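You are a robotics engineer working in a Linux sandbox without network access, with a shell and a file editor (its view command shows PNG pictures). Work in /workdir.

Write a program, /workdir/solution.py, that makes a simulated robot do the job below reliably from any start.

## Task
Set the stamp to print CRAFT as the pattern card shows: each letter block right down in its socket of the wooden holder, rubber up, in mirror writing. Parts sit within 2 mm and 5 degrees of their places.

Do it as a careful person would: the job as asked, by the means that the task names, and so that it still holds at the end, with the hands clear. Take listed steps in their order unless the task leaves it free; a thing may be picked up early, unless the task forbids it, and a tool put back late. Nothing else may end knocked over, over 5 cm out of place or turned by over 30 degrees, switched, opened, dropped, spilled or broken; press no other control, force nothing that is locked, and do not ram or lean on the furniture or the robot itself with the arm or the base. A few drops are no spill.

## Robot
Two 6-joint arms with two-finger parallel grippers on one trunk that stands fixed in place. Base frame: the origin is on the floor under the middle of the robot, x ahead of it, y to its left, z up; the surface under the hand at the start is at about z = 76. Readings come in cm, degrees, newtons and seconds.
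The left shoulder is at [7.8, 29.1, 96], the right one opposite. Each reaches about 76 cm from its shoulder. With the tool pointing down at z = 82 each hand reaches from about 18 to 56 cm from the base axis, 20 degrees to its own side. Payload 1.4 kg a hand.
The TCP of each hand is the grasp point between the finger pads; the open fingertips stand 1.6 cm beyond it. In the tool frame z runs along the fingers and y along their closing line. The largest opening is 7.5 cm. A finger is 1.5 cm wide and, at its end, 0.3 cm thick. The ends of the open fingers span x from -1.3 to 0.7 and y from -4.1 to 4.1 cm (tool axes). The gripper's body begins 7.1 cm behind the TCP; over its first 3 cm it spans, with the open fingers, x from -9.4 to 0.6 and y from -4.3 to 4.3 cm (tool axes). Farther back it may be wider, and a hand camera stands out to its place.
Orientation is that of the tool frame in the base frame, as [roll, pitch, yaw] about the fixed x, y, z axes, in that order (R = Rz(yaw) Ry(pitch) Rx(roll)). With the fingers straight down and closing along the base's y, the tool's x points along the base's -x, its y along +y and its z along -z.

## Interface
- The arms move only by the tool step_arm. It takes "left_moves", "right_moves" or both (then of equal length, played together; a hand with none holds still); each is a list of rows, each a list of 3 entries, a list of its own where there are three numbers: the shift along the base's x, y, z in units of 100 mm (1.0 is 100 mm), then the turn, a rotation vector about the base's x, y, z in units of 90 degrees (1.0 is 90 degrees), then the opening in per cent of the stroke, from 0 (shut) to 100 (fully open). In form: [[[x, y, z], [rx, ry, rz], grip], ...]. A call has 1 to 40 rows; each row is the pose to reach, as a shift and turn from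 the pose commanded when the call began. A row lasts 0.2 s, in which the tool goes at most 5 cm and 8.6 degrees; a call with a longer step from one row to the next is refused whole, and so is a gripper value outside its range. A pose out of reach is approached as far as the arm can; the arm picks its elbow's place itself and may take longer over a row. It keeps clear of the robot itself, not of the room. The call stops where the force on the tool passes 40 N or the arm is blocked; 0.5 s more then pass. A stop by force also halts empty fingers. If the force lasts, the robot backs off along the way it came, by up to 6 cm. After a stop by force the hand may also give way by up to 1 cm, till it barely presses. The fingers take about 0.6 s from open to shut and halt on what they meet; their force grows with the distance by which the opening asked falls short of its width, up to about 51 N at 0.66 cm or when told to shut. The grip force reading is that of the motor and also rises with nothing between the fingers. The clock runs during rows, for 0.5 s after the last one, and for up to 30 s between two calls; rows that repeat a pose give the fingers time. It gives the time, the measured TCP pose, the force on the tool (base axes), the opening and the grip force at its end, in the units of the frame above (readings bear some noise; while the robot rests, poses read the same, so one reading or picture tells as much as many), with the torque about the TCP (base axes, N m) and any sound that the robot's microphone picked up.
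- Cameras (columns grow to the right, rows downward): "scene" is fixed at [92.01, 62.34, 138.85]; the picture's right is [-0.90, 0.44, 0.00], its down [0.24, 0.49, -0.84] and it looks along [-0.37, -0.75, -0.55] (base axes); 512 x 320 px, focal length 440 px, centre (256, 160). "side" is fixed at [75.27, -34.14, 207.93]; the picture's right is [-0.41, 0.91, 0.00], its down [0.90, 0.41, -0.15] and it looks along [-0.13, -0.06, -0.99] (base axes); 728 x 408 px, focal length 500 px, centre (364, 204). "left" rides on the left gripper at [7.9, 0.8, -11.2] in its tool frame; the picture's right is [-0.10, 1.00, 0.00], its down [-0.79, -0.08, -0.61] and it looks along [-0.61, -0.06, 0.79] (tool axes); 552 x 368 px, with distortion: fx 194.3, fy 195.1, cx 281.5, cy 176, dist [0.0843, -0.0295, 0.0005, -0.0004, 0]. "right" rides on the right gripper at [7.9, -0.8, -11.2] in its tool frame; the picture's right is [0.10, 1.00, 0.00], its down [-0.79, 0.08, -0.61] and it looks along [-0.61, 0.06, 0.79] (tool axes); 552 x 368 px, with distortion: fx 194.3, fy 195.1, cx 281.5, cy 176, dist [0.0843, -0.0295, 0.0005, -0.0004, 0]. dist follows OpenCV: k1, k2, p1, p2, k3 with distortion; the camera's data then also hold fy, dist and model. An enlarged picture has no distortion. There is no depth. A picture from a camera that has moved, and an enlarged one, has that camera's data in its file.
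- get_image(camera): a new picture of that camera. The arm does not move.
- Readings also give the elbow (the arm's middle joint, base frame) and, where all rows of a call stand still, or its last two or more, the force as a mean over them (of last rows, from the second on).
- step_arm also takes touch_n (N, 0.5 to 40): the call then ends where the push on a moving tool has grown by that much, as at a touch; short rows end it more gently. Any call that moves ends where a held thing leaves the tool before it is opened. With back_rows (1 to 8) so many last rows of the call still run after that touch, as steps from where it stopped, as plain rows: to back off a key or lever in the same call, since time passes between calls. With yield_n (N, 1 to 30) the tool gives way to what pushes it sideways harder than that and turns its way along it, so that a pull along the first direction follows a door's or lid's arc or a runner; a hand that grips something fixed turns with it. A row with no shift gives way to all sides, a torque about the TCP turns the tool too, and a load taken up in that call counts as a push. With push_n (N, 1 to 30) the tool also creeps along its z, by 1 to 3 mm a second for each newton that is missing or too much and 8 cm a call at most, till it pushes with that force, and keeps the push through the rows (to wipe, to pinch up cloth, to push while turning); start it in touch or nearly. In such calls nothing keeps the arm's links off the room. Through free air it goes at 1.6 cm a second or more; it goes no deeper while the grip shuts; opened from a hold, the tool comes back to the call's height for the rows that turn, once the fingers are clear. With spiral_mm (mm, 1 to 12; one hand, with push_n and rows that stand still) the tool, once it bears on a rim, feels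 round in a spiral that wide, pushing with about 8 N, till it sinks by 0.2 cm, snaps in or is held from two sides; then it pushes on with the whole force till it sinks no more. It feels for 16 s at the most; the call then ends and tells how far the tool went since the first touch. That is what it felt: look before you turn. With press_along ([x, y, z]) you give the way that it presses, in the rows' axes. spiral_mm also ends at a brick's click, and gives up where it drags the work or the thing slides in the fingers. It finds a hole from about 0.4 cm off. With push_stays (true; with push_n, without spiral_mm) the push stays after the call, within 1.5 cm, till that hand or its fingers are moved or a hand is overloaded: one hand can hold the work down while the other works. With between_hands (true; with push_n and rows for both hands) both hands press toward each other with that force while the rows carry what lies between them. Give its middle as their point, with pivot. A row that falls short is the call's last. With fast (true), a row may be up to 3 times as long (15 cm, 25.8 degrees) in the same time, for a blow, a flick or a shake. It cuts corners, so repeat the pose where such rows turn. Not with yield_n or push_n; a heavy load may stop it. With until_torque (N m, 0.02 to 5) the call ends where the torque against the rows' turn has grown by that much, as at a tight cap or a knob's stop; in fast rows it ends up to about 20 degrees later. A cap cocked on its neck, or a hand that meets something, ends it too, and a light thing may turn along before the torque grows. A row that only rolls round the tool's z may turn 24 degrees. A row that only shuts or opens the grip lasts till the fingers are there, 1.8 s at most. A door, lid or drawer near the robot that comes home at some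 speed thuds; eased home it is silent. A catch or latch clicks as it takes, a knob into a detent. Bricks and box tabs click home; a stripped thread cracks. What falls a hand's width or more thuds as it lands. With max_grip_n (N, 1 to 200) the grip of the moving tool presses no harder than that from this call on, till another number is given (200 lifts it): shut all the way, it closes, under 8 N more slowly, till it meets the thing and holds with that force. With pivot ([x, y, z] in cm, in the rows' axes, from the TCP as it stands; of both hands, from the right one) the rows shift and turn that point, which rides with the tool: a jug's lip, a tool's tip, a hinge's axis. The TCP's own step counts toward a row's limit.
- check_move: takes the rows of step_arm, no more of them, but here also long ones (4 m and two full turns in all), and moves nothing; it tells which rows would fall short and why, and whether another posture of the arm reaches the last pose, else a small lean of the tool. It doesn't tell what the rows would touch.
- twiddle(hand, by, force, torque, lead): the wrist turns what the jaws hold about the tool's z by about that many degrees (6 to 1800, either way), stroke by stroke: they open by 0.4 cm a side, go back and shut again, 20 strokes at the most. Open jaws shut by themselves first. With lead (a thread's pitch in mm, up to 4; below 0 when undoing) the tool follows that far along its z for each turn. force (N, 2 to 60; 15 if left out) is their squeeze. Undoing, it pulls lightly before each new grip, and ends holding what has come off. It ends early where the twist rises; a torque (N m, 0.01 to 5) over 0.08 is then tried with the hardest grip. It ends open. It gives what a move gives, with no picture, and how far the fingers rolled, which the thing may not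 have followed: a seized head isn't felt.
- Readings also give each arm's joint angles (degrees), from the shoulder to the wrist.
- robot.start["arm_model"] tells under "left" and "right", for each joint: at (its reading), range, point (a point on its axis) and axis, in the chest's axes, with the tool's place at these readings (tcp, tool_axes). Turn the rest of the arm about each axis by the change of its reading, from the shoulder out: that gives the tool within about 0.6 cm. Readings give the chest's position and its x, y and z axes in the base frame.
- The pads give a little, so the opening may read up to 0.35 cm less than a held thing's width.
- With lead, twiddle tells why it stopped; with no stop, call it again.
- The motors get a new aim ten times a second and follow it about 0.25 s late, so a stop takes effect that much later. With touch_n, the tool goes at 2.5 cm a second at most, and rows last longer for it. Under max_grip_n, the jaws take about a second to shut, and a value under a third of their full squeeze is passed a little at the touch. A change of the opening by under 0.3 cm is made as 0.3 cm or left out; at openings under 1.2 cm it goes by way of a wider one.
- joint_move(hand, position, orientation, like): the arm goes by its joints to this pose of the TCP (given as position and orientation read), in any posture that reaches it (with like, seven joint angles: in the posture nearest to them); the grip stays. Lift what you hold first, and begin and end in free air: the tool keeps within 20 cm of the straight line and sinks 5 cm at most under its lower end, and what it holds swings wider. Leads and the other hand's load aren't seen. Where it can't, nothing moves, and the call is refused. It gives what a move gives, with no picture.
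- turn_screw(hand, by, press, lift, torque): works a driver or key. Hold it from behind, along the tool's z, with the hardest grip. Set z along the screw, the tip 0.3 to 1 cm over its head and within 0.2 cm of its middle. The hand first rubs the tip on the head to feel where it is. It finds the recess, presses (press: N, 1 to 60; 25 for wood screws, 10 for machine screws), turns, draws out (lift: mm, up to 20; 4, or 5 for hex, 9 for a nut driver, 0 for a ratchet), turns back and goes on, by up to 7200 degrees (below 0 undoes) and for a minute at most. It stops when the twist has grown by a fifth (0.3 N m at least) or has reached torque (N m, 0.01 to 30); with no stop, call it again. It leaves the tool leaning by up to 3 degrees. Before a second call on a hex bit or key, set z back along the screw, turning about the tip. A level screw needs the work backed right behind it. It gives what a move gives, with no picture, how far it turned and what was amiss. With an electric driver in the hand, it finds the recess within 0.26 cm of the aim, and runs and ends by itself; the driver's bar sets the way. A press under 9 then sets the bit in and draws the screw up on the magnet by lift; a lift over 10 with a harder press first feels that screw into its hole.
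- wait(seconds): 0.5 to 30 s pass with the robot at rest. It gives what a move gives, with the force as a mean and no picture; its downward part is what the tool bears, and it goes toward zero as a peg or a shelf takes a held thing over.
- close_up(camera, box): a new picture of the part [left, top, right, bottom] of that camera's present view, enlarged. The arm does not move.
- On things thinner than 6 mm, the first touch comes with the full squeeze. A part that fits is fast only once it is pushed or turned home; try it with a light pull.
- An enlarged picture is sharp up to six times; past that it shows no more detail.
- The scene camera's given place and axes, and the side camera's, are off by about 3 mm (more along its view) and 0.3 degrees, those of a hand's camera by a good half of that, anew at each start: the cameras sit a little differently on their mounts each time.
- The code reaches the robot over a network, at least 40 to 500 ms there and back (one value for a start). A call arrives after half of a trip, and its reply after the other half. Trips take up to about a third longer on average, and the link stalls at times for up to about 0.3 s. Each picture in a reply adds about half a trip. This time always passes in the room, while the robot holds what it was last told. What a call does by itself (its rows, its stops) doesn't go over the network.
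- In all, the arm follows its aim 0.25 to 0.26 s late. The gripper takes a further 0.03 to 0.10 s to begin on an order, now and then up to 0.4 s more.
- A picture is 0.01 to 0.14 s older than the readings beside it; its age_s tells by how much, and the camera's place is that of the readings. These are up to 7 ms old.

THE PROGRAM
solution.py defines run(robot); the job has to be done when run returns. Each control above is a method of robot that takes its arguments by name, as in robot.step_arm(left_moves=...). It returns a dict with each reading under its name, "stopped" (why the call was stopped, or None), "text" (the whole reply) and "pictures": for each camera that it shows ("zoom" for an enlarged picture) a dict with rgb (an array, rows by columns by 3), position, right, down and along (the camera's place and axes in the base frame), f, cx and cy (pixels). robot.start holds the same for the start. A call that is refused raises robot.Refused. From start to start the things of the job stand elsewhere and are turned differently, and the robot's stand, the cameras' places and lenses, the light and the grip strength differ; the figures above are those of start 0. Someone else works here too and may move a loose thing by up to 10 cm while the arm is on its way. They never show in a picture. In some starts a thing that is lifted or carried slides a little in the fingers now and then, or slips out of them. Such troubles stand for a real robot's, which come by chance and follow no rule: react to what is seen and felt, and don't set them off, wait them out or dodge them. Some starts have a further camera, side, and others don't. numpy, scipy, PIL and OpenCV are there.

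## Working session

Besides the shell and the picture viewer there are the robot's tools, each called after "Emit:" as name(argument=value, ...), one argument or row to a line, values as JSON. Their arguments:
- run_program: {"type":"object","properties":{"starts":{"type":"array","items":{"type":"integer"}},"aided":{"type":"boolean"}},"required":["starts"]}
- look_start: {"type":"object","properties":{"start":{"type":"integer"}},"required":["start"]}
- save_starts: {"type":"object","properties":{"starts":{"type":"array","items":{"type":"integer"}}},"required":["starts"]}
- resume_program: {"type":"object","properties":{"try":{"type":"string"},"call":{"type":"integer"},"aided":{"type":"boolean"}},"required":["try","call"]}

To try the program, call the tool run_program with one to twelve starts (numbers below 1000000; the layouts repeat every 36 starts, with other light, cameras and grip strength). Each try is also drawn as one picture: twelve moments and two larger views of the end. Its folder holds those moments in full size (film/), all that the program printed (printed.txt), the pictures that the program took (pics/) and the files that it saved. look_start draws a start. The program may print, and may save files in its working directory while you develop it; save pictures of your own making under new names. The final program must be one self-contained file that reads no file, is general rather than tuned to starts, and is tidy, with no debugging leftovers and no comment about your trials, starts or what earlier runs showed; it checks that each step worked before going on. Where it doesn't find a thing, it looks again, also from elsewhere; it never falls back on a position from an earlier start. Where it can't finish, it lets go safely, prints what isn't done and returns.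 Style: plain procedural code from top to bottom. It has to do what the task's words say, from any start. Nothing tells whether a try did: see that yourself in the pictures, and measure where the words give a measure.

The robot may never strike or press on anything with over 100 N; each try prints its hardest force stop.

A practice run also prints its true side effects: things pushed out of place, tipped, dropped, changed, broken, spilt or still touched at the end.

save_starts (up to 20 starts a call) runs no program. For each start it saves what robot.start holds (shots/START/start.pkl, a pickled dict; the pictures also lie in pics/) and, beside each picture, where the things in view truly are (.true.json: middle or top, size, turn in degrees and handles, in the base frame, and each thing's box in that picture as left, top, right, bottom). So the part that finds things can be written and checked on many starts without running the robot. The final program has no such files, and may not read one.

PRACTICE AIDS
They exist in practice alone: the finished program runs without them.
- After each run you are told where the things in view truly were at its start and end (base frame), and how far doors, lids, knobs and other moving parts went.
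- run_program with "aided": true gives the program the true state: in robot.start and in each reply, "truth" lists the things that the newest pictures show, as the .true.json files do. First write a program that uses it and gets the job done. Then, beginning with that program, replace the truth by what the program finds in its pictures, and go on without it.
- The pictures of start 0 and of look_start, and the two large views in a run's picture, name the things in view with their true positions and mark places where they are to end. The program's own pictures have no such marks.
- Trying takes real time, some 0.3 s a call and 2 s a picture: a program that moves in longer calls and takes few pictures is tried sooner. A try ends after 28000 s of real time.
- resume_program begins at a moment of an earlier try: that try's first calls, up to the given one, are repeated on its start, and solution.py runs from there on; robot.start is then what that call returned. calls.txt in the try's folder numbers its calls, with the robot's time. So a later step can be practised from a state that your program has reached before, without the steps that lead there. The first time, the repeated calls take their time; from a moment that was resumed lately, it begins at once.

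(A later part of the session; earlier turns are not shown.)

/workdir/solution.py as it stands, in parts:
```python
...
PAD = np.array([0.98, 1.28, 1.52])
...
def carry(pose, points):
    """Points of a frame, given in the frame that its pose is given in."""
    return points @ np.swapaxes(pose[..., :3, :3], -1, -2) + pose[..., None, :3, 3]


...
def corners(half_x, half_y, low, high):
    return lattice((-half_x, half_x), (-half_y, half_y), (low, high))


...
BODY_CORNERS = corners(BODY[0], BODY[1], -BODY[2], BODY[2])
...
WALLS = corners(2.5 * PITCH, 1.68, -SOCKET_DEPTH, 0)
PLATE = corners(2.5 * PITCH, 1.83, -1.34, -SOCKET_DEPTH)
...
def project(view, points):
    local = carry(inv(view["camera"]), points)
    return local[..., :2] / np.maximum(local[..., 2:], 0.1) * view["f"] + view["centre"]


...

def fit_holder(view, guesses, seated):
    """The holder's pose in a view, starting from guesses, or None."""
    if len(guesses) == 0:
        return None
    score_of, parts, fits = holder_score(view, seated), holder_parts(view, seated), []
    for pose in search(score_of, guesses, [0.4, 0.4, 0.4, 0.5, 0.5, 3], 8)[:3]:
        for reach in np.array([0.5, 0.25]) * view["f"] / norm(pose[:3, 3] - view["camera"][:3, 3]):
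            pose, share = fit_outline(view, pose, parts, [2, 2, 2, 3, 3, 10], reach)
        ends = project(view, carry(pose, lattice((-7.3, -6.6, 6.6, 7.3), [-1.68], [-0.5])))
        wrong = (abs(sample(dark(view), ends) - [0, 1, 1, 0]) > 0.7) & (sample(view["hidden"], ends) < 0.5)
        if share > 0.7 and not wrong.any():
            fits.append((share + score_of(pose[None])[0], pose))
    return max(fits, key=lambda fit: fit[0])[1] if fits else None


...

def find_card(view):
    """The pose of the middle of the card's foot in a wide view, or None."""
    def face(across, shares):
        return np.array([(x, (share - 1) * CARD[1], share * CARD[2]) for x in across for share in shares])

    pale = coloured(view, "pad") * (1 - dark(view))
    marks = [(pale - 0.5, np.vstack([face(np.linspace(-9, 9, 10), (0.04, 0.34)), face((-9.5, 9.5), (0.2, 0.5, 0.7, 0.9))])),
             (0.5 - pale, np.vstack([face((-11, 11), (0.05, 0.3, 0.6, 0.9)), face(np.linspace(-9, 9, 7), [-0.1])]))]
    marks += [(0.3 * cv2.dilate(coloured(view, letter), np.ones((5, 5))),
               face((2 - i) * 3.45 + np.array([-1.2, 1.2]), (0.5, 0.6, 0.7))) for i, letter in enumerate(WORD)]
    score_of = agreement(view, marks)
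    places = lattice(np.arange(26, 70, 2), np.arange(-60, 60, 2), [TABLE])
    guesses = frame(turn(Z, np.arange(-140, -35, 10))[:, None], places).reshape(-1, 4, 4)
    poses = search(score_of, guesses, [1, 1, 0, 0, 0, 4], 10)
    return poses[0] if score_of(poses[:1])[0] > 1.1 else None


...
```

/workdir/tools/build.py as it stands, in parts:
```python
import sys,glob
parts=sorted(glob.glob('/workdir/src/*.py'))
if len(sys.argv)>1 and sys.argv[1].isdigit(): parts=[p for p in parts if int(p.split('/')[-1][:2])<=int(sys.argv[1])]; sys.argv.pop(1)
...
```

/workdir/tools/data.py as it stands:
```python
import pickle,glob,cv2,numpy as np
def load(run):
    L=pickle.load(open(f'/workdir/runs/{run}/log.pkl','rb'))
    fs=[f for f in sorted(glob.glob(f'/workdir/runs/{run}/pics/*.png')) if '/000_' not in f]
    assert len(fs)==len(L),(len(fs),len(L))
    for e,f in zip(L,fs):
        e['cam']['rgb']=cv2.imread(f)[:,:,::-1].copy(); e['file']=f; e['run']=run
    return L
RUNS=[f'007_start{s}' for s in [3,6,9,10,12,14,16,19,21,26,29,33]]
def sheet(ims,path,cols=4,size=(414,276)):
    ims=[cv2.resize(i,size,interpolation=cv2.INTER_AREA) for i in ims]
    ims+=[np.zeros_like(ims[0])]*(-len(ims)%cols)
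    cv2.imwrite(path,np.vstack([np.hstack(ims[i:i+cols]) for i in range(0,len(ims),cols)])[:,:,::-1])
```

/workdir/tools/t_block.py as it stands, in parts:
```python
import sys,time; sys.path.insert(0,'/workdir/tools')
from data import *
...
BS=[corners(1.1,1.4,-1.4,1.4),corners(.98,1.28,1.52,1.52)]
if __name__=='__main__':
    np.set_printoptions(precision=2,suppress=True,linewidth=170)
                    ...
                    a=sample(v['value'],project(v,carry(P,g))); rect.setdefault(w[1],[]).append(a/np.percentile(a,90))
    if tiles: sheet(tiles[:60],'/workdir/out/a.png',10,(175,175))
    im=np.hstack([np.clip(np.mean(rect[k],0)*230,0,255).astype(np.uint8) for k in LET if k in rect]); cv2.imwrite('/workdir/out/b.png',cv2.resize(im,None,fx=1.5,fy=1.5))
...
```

Emit:
run_program(
  starts=[0,9],
  aided=true,
)

```text
start 0: the program crashed; ended at 58 s after 37 calls; force stops 0; side effects: none; picture: runs/009_start0/film.png
truly, at the start (base frame, cm): stamp holder middle [44.1, -3.9, 77.5], turned -89.0 degrees; red letter block middle [32.1, -1.8, 77.5], turned 83.0 degrees; yellow letter block middle [53.2, 0.6, 77.5], turned -49.0 degrees; blue letter block middle [48.7, 23.3, 78.3], turned 163.0 degrees; green letter block middle [34.6, 11.9, 77.5], turned -167.0 degrees; orange letter block middle [46.5, 18.6, 78.3], turned -96.0 degrees; white letter block middle [40.5, 16.0, 78.3], turned -82.0 degrees; letter board middle [43.5, 16.1, 76.4], turned -88.0 degrees; purple letter block middle [46.5, 13.7, 78.3], turned 2.0 degrees; stamp pattern card middle [43.1, -26.0, 81.5], turned -83.0 degrees; pen cap middle [56.6, 30.6, 76.6], turned -169.0 degrees; felt pen middle [55.6, 35.9, 76.6], turned -169.0 degrees
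truly, at the end (base frame, cm): stamp holder middle [44.1, -3.9, 77.5], turned -89.0 degrees; red letter block middle [32.1, -1.8, 77.5], turned 83.0 degrees; yellow letter block middle [53.2, 0.6, 77.5], turned -49.0 degrees; blue letter block middle [48.7, 23.3, 78.3], turned 163.0 degrees; green letter block middle [34.6, 11.9, 77.5], turned -167.0 degrees; orange letter block middle [46.5, 18.6, 78.3], turned -96.0 degrees; purple letter block middle [46.5, 13.7, 78.3], turned 2.0 degrees; white letter block middle [40.5, 16.0, 78.3], turned -82.0 degrees; letter board middle [43.5, 16.1, 76.4], turned -88.0 degrees; stamp pattern card middle [43.1, -26.0, 81.5], turned -83.0 degrees; folded paper strip middle [67.5, -2.7, 76.4], its own corners [[57.0, -5.8, 76.0], [72.1, -3.3, 76.2], [75.2, 0.2, 76.3], [56.7, -3.1, 76.1]], 94% lying open; paper strip middle [71.5, 11.5, 76.1], its own corners [[86.4, 10.8, 76.2], [56.9, 14.7, 76.2], [56.6, 12.0, 76.1], [86.0, 8.2, 76.1]], 100% lying open; folded paper strip middle [73.9, 4.5, 76.5], its own corners [[73.3, 12.8, 76.3], [71.9, -3.5, 76.2], [74.9, 0.2, 76.3], [76.6, 15.2, 76.1]], 94% lying open; paper strip middle [71.8, 12.4, 76.1], its own corners [[86.5, 14.0, 76.3], [56.9, 13.2, 76.1], [57.0, 10.6, 76.1], [86.6, 11.8, 76.2]], 100% lying open; paper strip middle [72.4, -18.9, 76.1], its own corners [[81.3, -6.8, 76.1], [61.8, -29.4, 76.1], [63.7, -31.1, 76.1], [83.1, -8.5, 76.1]], 100% lying open; paper strip middle [71.7, 15.2, 76.0], its own corners [[86.5, 16.9, 76.1], [56.8, 16.0, 76.1], [56.9, 13.4, 76.1], [86.6, 14.3, 76.1]], 100% lying open
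  holder [44.58 -3.41 79.    0.97 -0.5  -0.82]
  holder None
  holder [44.15 -3.47 78.93  1.27 -0.85 -0.82]
  holder [44.12 -3.27 79.01  1.03 -0.32 -0.45]
calibrated right 3 [ -0.    -0.15  -0.14   1.     0.1    0.74  43.72  -3.68 -89.95] 0.8860812500922475
  holder None
  holder None
  holder None
  holder [43.32 -6.08 79.32 -0.6  -0.7   0.93]
  holder [43.73 -5.02 79.35 -3.33  0.15  0.35]
  holder None
  holder None
calibrated left 2 [ -0.06  -0.01   0.04   1.37   1.91  -0.73  43.59  -3.86 -89.66] 1.7403786447581369
Traceback (most recent call last):
  File "solution.py", line 950, in run
    for arm in arms: calibrate(world,arm)
                     ~~~~~~~~~^^^^^^^^^^^
  File "solution.py", line 927, in calibrate
    raise Trouble("the holder can't be made out")
<run_path>.Trouble: the holder can't be made out

start 9: the program crashed; ended at 42 s after 28 calls; force stops 0; side effects: none; picture: runs/009_start9/film.png
truly, at the start (base frame, cm): stamp holder middle [50.7, -8.5, 77.5], turned -66.0 degrees; red letter block middle [37.8, 6.3, 77.1], turned -169.0 degrees; yellow letter block middle [70.7, 1.6, 77.5], turned 164.0 degrees; blue letter block middle [66.7, 23.5, 77.5], turned -36.0 degrees; green letter block middle [37.5, 23.0, 77.4], turned -75.0 degrees; orange letter block middle [49.3, 16.9, 78.3], turned -96.0 degrees; white letter block middle [43.3, 14.3, 78.3], turned -82.0 degrees; stamp pattern card middle [46.0, -28.9, 81.5], turned -132.0 degrees; purple letter block middle [49.3, 12.0, 78.3], turned 2.0 degrees; letter board middle [46.3, 14.4, 76.4], turned -88.0 degrees; felt pen middle [59.9, 33.0, 76.6], turned -171.0 degrees
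truly, at the end (base frame, cm): stamp holder middle [50.7, -8.5, 77.5], turned -66.0 degrees; red letter block middle [37.8, 6.3, 77.1], turned -169.0 degrees; yellow letter block middle [70.7, 1.6, 77.5], turned 164.0 degrees; blue letter block middle [66.7, 23.5, 77.5], turned -36.0 degrees; green letter block middle [37.5, 23.0, 77.4], turned -75.0 degrees; orange letter block middle [49.3, 16.9, 78.3], turned -96.0 degrees; white letter block middle [43.3, 14.3, 78.3], turned -82.0 degrees; purple letter block middle [49.3, 12.0, 78.3], turned 2.0 degrees; stamp pattern card middle [46.0, -28.9, 81.5], turned -132.0 degrees; letter board middle [46.3, 14.4, 76.4], turned -88.0 degrees; folded paper strip middle [70.4, -6.1, 76.4], its own corners [[59.7, -8.7, 76.0], [75.0, -6.7, 76.2], [78.2, -3.4, 76.3], [59.6, -6.0, 76.1]], 94% lying open; pen cap middle [60.7, 27.7, 76.6], turned -171.0 degrees
  holder [ 50.98 -10.31  77.99  -0.32   0.76  21.82]
  holder None
  holder [51.04 -9.15 78.52  0.12  1.36 21.7 ]
  holder [50.88 -8.87 78.56 -0.52  1.26 21.99]
calibrated right 3 [ -0.    -0.23  -0.35  -1.12   1.04   2.62  51.68  -8.35 -65.35] 1.710611742788008
  holder None
  holder None
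  holder None
  holder None
Traceback (most recent call last):
  File "solution.py", line 950, in run
    for arm in arms: calibrate(world,arm)
                     ~~~~~~~~~^^^^^^^^^^^
  File "solution.py", line 927, in calibrate
    raise Trouble("the holder can't be made out")
<run_path>.Trouble: the holder can't be made out
```

```bash
cd /workdir && wc -l src/*.py solution.py && df -h . | tail -1 && du -sh runs && cat > dev/log.py <<'E'


# ---- development logging
import pickle
np.set_printoptions(precision=2, suppress=True, linewidth=170)
CALLS, COUNT = [], [0]
_make_view = make_view
def make_view(picture, camera, table):
    view = _make_view(picture, camera, table)
    view["n"], view["table"] = COUNT[0], table
    COUNT[0] += 1
    return view
def _slim(x):
    if isinstance(x, dict) and "hue" in x:
        return {"view": x.get("n"), "table": x.get("table"), "camera": x["camera"], "f": x["f"], "centre": x["centre"], "hidden": cv2.imencode(".png", x["hidden"])[1]}
    if isinstance(x, np.ndarray) and x.size > 4000: return x[::len(x) // 200]
    return x
def _logged(function):
    def wrapper(*args):
        result = function(*args)
        CALLS.append((function.__name__, [_slim(a) for a in args], result))
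        return result
    return wrapper
for _name in ("fit_holder", "find_block", "find_card", "fit_held", "fit_seated", "spot_is_bare"):
    if _name in globals(): globals()[_name] = _logged(globals()[_name])
_print = print
def print(*args): _print("[%d]" % (COUNT[0] - 1), *args)
_run = run
def run(robot):
    try: _run(robot)
    finally: pickle.dump(CALLS, open("calls.pkl", "wb"))
E
cat > tools/replay.py <<'E'
import sys,glob,pickle,time; sys.path.insert(0,'/workdir/tools')
from data import sheet
for f in sorted(glob.glob('/workdir/src/*.py')): exec(open(f).read())
np.set_printoptions(precision=2,suppress=True,linewidth=170)
def files(run): return sorted(glob.glob(f'/workdir/runs/{run}/pics/*_zoom.png'))
def thaw(run,v):
    rgb=cv2.imread(files(run)[v['view']])[:,:,::-1]
    w=make_view({'rgb':rgb,'f':v['f'],'cx':v['centre'][0]+.5,'cy':v['centre'][1]+.5},v['camera'],v['table']); w['hidden']=cv2.imdecode(v['hidden'],0); w['n']=v['view']; return w
def calls(run,names=None,ns=None):
    for name,args,res in pickle.load(open(f'/workdir/runs/{run}/calls.pkl','rb')):
        if (names is None or name in names) and (ns is None or args[0]['view'] in ns): yield name,[thaw(run,args[0])]+args[1:],res
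def draw(view,pose,solids,k=1,colour=(0,255,255),im=None):
    if im is None:
        im=cv2.resize((np.clip(view['rgb'],0,1)*255).astype(np.uint8),None,fx=k,fy=k,interpolation=cv2.INTER_CUBIC)
        im[cv2.Canny(cv2.resize(view['hidden'],None,fx=k,fy=k)*255,1,2)>0]=(0,255,0); cv2.putText(im,str(view.get('n')),(5,30*k),0,k,(255,255,255),2*k)
    if pose is not None:
        for s in solids:
            p=(project(view,carry(pose,s))+.5)*k-.5
            cv2.polylines(im,[cv2.convexHull(np.int32(p*16))],True,colour,1,cv2.LINE_AA,4)
    return im
BS=[BODY_CORNERS,corners(PAD[0],PAD[1],PAD[2],PAD[2])]
def overlay(name,args,res,k=1):
    v=args[0]
    if name=='fit_holder': return draw(v,res,[WALLS,PLATE],k)
    if name=='find_card': return draw(v,res,[np.vstack([corners(10,4.8,0,0),corners(10,0,0,11.1)])],k)
    if isinstance(res,dict): res=res['pose']
    return draw(v,res if isinstance(res,np.ndarray) and res.shape==(4,4) else None,BS,k)
if __name__=='__main__':
    run=sys.argv[1]; ns=eval(sys.argv[2]) if len(sys.argv)>2 else None; cols=int(sys.argv[3]) if len(sys.argv)>3 else 4
    k=2 if cols<4 else 1
    ims=[overlay(*c,k) for c in calls(run,None,ns)]
    sheet(ims[:cols*6],'/workdir/out/a.png',cols,(1800//cols,1800//cols*372//552)); print(len(ims))
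E
python3 - <<'E'
import sys,glob,cv2; sys.path.insert(0,'/workdir/tools')
from data import sheet
F=sorted(glob.glob('/workdir/runs/009_start0/pics/*_zoom.png')); G=sorted(glob.glob('/workdir/runs/009_start9/pics/*_zoom.png'))
print(len(F),len(G))
sheet([cv2.imread(f)[:,:,::-1] for f in F[2:4]+F[8:22]+G[8:12]],'/workdir/out/a.png',4,(450,303))
E
```

```text
   66 src/00_head.py
   67 src/10_geometry.py
   38 src/15_kinematics.py
  277 src/20_vision.py
   73 src/25_holder.py
   99 src/30_motion.py
  174 src/35_plan.py
  149 src/40_look.py
  957 solution.py
 1900 total
/dev/vda        252G  1.9G   80G   3% /
264M	runs
22 16
```

View /workdir/out/a.png

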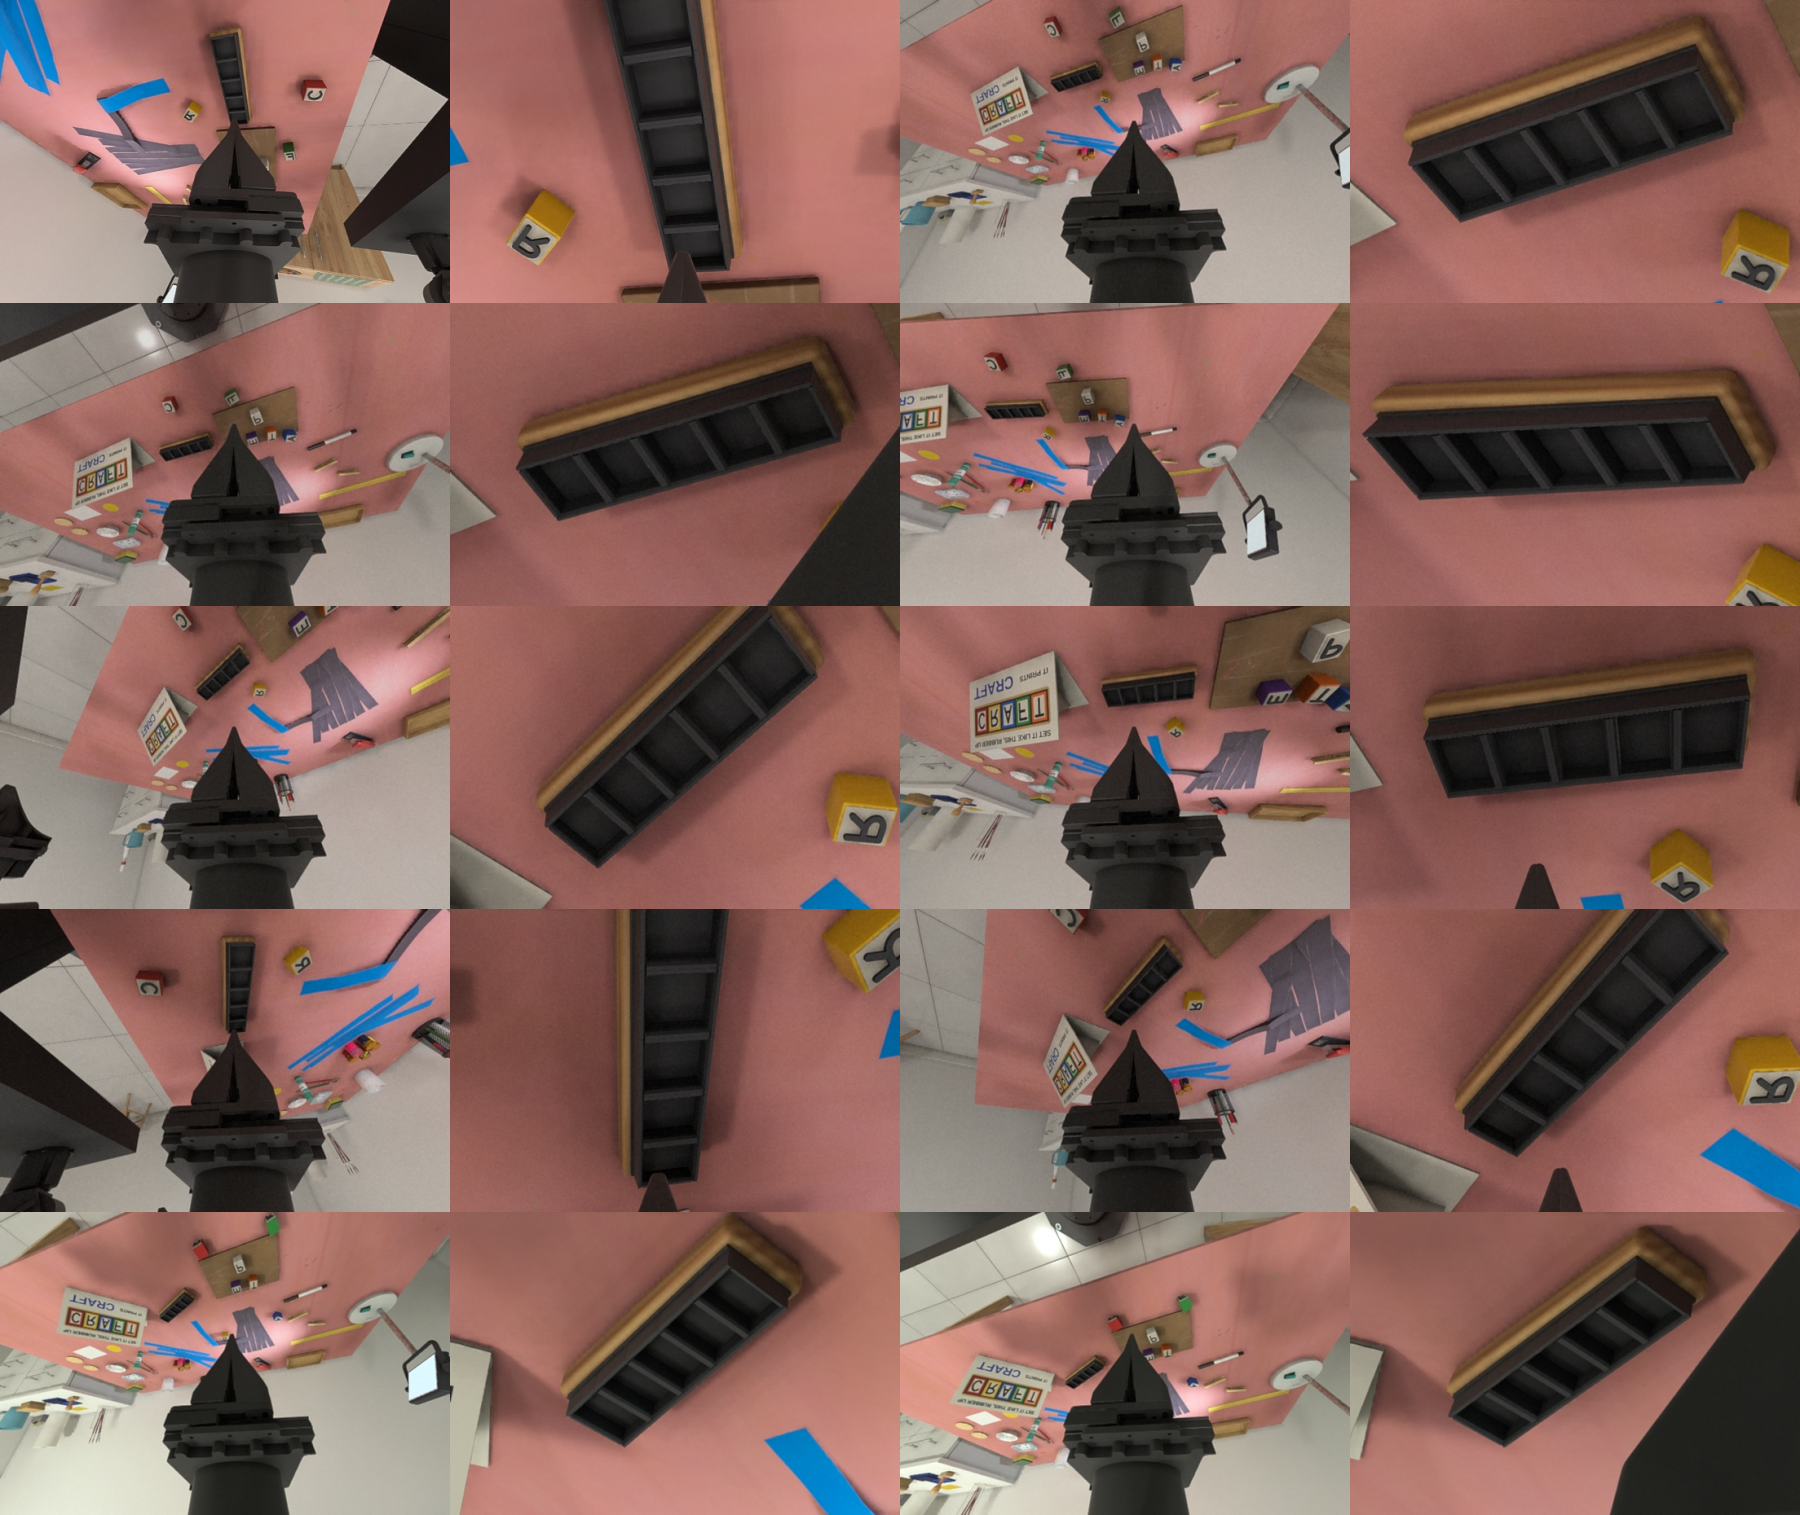

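```bash
cd /workdir && ls && ls src dev tools runs && cat src/00_head.py src/10_geometry.py src/15_kinematics.py
```

```text
dev
out
pics
runs
shots
solution.py
src
start0
tools
dev:
log.py
survey.py
sysid.py

runs:
002_start1
004_start0
005_start0
006_start0
006_start41
007_start10
007_start12
007_start14
007_start16
007_start19
007_start21
007_start26
007_start29
007_start3
007_start33
007_start6
007_start9
008_start0
008_start10
008_start29
009_start0
009_start9

src:
00_head.py
10_geometry.py
15_kinematics.py
20_vision.py
25_holder.py
30_motion.py
35_plan.py
40_look.py

tools:
build.py
cal_holder.py
data.py
explore_head.py
kin.py
kin0.py
replay.py
t_block.py
t_card0.py
t_col.py
t_col2.py
t_holder.py
t_kin.py
t_lay.py
t_sys.py
truth.py
v1.py
v2.py
v3.py
"""Set the letter blocks C, R, A, F, T into the stamp's holder, in mirror writing.

Lengths are in cm and angles in degrees; poses are 4 x 4 matrices in the base frame. A block's
frame has x across its letter, y up along it and z out of its rubber. The holder's frame lies in
the middle of its rim, with x along the sockets and y away from the robot.
"""
import itertools

import cv2
import numpy as np
from numpy.linalg import inv, norm
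from scipy.optimize import least_squares
from scipy.spatial.transform import Rotation

X, Y, Z = np.eye(3)
WORD = "CRAFT"
SPARE_LETTERS = "EP"

# The table, the blocks, the holder and the pattern card.
TABLE = 76.0
TABLE_TINT = np.float32([1.0, 0.63, 0.57])
BODY = np.array([1.1, 1.4, 1.4])
EDGE_RADIUS = 0.08
PAD = np.array([0.98, 1.28, 1.52])
LETTER_TOP = 1.67
PITCH = 2.76
RIM = 3.1
SOCKET_DEPTH = 1.1
CARD = np.array([10.0, 4.8, 11.1])
# Measured against the table's colour: hue from, hue to, least saturation.
COLOURS = {"C": (-10, 14, 0.27), "R": (54, 92, 0.46), "A": (212, 231, 0.36), "F": (113, 150, 0.28),
           "T": (27, 46, 0.45), "E": (234, 265, 0.27), "P": (150, 200, 0.17),
           "pad": (152, 196, 0.17), "grey": (140, 240, 0.08)}
# The strokes of the letters as they stand on the rubber.
GLYPHS = {
    "C": [[(-0.55, 0.58), (-0.3, 0.8), (0, 0.85), (0.3, 0.7), (0.52, 0.35), (0.57, 0), (0.52, -0.35), (0.3, -0.7),
           (0, -0.85), (-0.3, -0.8), (-0.55, -0.58)]],
    "R": [[(0.58, -0.85), (0.58, 0.85), (-0.1, 0.85), (-0.45, 0.7), (-0.58, 0.4), (-0.45, 0.1), (-0.1, -0.03),
           (0.58, -0.03)], [(-0.05, -0.05), (-0.58, -0.85)]],
    "A": [[(-0.6, -0.85), (0, 0.85), (0.6, -0.85)], [(-0.38, -0.28), (0.38, -0.28)]],
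    "F": [[(0.56, -0.85), (0.56, 0.85), (-0.6, 0.85)], [(0.56, 0), (-0.33, 0)]],
    "T": [[(-0.6, 0.85), (0.6, 0.85)], [(0, 0.85), (0, -0.85)]],
    "E": [[(-0.6, -0.85), (0.56, -0.85), (0.56, 0.85), (-0.6, 0.85)], [(0.56, 0), (-0.33, 0)]],
    "P": [[(0.58, -0.85), (0.58, 0.85), (-0.1, 0.85), (-0.45, 0.7), (-0.58, 0.4), (-0.45, 0.1), (-0.1, -0.03),
           (0.58, -0.03)]],
}

# The arms. Joints in order: swing, shoulder, elbow, wrist pitch, wrist side, roll.
BASES = {"left": np.array([6.0, 30.0, 96.0]), "right": np.array([6.0, -30.0, 96.0])}
UPPER_ARM, FOREARM, WRIST, TOOL = np.array([[0, 0, 26.4], [24.5, 0, 6], [0, 0, -7.4], [4.4, 0, 16.63]])
DOWN = np.diag([-1.0, 1.0, -1.0])
JOINT_LOW = np.array([-145, -85, -70, -175, -85, -116])
JOINT_HIGH = np.array([145, 115, 82, -3, 85, 116])
ENCODER_ERROR = np.array([0.7, 0.6, 0.8, 2.2, 1.1, 2.3])
FRICTION = np.array([0.33, 1.2, 0.85, 0.6, 0.62, 0.47])
ALL_JOINTS, WRIST_JOINTS, SHOULDER = np.array([[1, 1, 1, 1, 1, 1], [0, 0, 0, 1, 1, 1], [0, 1, 0, 0, 0, 0]])
STROKE = 7.5
FINGERTIP = np.array([0.15, 0, 1.6])
# Cuts through a finger: z, least x, greatest x, thickness.
FINGER = np.array([(1.6, -0.2, 0.55, 0.22), (-1.0, -1.3, 0.7, 0.7), (-3.8, -2.6, 0.7, 1.75), (-7.1, -4.0, 0.7, 2.3)])
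HOVER = 5.0
FINGER_ROOM = 1.6
REGRASP = 3.0
TIPS = np.array([-20, -10, 0, 10, 20])


# ---------------------------------------------------------------- frames

def turn(axis, degrees):
    """Rotation matrices about an axis, for one angle or an array of them."""
    vectors = np.multiply.outer(np.radians(degrees), np.asarray(axis, float))
    return Rotation.from_rotvec(vectors.reshape(-1, 3)).as_matrix().reshape(vectors.shape + (3,))


def frame(rotation=np.eye(3), place=(0, 0, 0)):
    """4 x 4 poses from rotations and places."""
    shape = np.broadcast_shapes(np.shape(rotation)[:-2], np.shape(place)[:-1])
    pose = np.zeros(shape + (4, 4))
    pose[..., :3, :3], pose[..., :3, 3], pose[..., 3, 3] = rotation, place, 1
    return pose


def carry(pose, points):
    """Points of a frame, given in the frame that its pose is given in."""
    return points @ np.swapaxes(pose[..., :3, :3], -1, -2) + pose[..., None, :3, 3]


def shifted(pose, shift):
    return frame(pose[..., :3, :3], pose[..., :3, 3] + shift)


def nudged(pose, steps):
    """A pose shifted by steps[:3] and turned about its own origin by steps[3:] (degrees)."""
    spin = Rotation.from_rotvec(steps[..., 3:], degrees=True).as_matrix()
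    return frame(spin @ pose[..., :3, :3], pose[..., :3, 3] + steps[..., :3])


def difference(pose, origin):
    """The step that nudges origin into pose."""
    shift = pose[..., :3, 3] - origin[..., :3, 3]
    spin = Rotation.from_matrix((pose[..., :3, :3] @ np.swapaxes(origin[..., :3, :3], -1, -2)).reshape(-1, 3, 3))
    return np.concatenate([shift, spin.as_rotvec(degrees=True).reshape(shift.shape)], -1)


def angle_between(pose, other):
    return norm(difference(pose, other)[..., 3:], axis=-1)


def lattice(xs, ys, zs):
    return np.array(list(itertools.product(xs, ys, zs)), float)


def corners(half_x, half_y, low, high):
    return lattice((-half_x, half_x), (-half_y, half_y), (low, high))


def ramp(value, zero, one):
    return np.clip((value - zero) / (one - zero), 0, 1)


BODY_CORNERS = corners(BODY[0], BODY[1], -BODY[2], BODY[2])
PAD_CORNERS = corners(PAD[0], PAD[1], BODY[2], PAD[2])
WALLS = corners(2.5 * PITCH, 1.68, -SOCKET_DEPTH, 0)
PLATE = corners(2.5 * PITCH, 1.83, -1.34, -SOCKET_DEPTH)
FRONT_WALL = lattice((-2.5 * PITCH, 2.5 * PITCH), (-1.83, -BODY[1]), (-RIM, 0))
# The six ways in which a block can rest, and the turns that leave its body's shape as it is.
RESTS = np.array([turn(X, 0), turn(X, 90), turn(X, -90), turn(Y, 90), turn(Y, -90), turn(X, 180)])
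TWINS = frame(np.array([turn(X, a) @ turn(Z, b) for a in (0, 90, 180, 270) for b in (0, 180)]))
# A grid on the table.
CELL, GRID = 0.5, (110, 180)
CELLS = lattice(12 + CELL * np.arange(GRID[0]), CELL * np.arange(GRID[1]) - 45, [TABLE])


# ---------------------------------------------------------------- arm kinematics

def forward(hand, joints):
    """The tool's pose for joint angles in degrees."""
    swing, shoulder, elbow, pitch, side, roll = np.moveaxis(joints, -1, 0)
    lean = turn(Y, shoulder + elbow + pitch)
    wrist = 2 * X + turn(Y, shoulder) @ UPPER_ARM + turn(Y, shoulder + elbow) @ FOREARM + lean @ WRIST
    rotation = turn(Z, swing) @ lean @ turn(X, side) @ turn(Z, roll) @ DOWN
    return frame(rotation, BASES[hand] + (turn(Z, swing) @ wrist[..., None])[..., 0] + rotation @ TOOL)


def inverse(hand, pose):
    """The joint angles for a pose of the tool; beyond reach, those of the stretched arm."""
    wrist = pose[..., :3, 3] - pose[..., :3, :3] @ TOOL - BASES[hand]
    swing = np.arctan2(wrist[..., 1], wrist[..., 0])
    rest = turn(Z, -np.degrees(swing)) @ pose[..., :3, :3] @ DOWN
    lean = np.arctan2(rest[..., 0, 2], rest[..., 2, 2])
    out = np.hypot(wrist[..., 0], wrist[..., 1]) - 2 - WRIST[2] * np.sin(lean)
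    up = wrist[..., 2] - WRIST[2] * np.cos(lean)
    upper, fore = norm(UPPER_ARM), norm(FOREARM)
    bend = np.arccos(np.clip((out ** 2 + up ** 2 - upper ** 2 - fore ** 2) / (2 * upper * fore), -1, 1))
    shoulder = np.arctan2(out, up) - np.arctan2(fore * np.sin(bend), upper + fore * np.cos(bend))
    elbow = bend - np.arctan2(FOREARM[0], FOREARM[2])
    return np.degrees(np.stack([swing, shoulder, elbow, lean - shoulder - elbow,
                                np.arcsin(np.clip(-rest[..., 1, 2], -1, 1)),
                                np.arctan2(rest[..., 1, 0], rest[..., 1, 1])], -1))


def leeway(joints):
    """Degrees left to the nearest joint limit."""
    return np.minimum(joints - JOINT_LOW, JOINT_HIGH - joints).min(-1)


def pointing(place, heading, lean=0.0):
    """A tool pose with the fingers down, leaning out toward a heading, the camera behind them."""
    return frame(turn(Z, heading) @ turn(Y, -np.asarray(lean)) @ DOWN, place)
```

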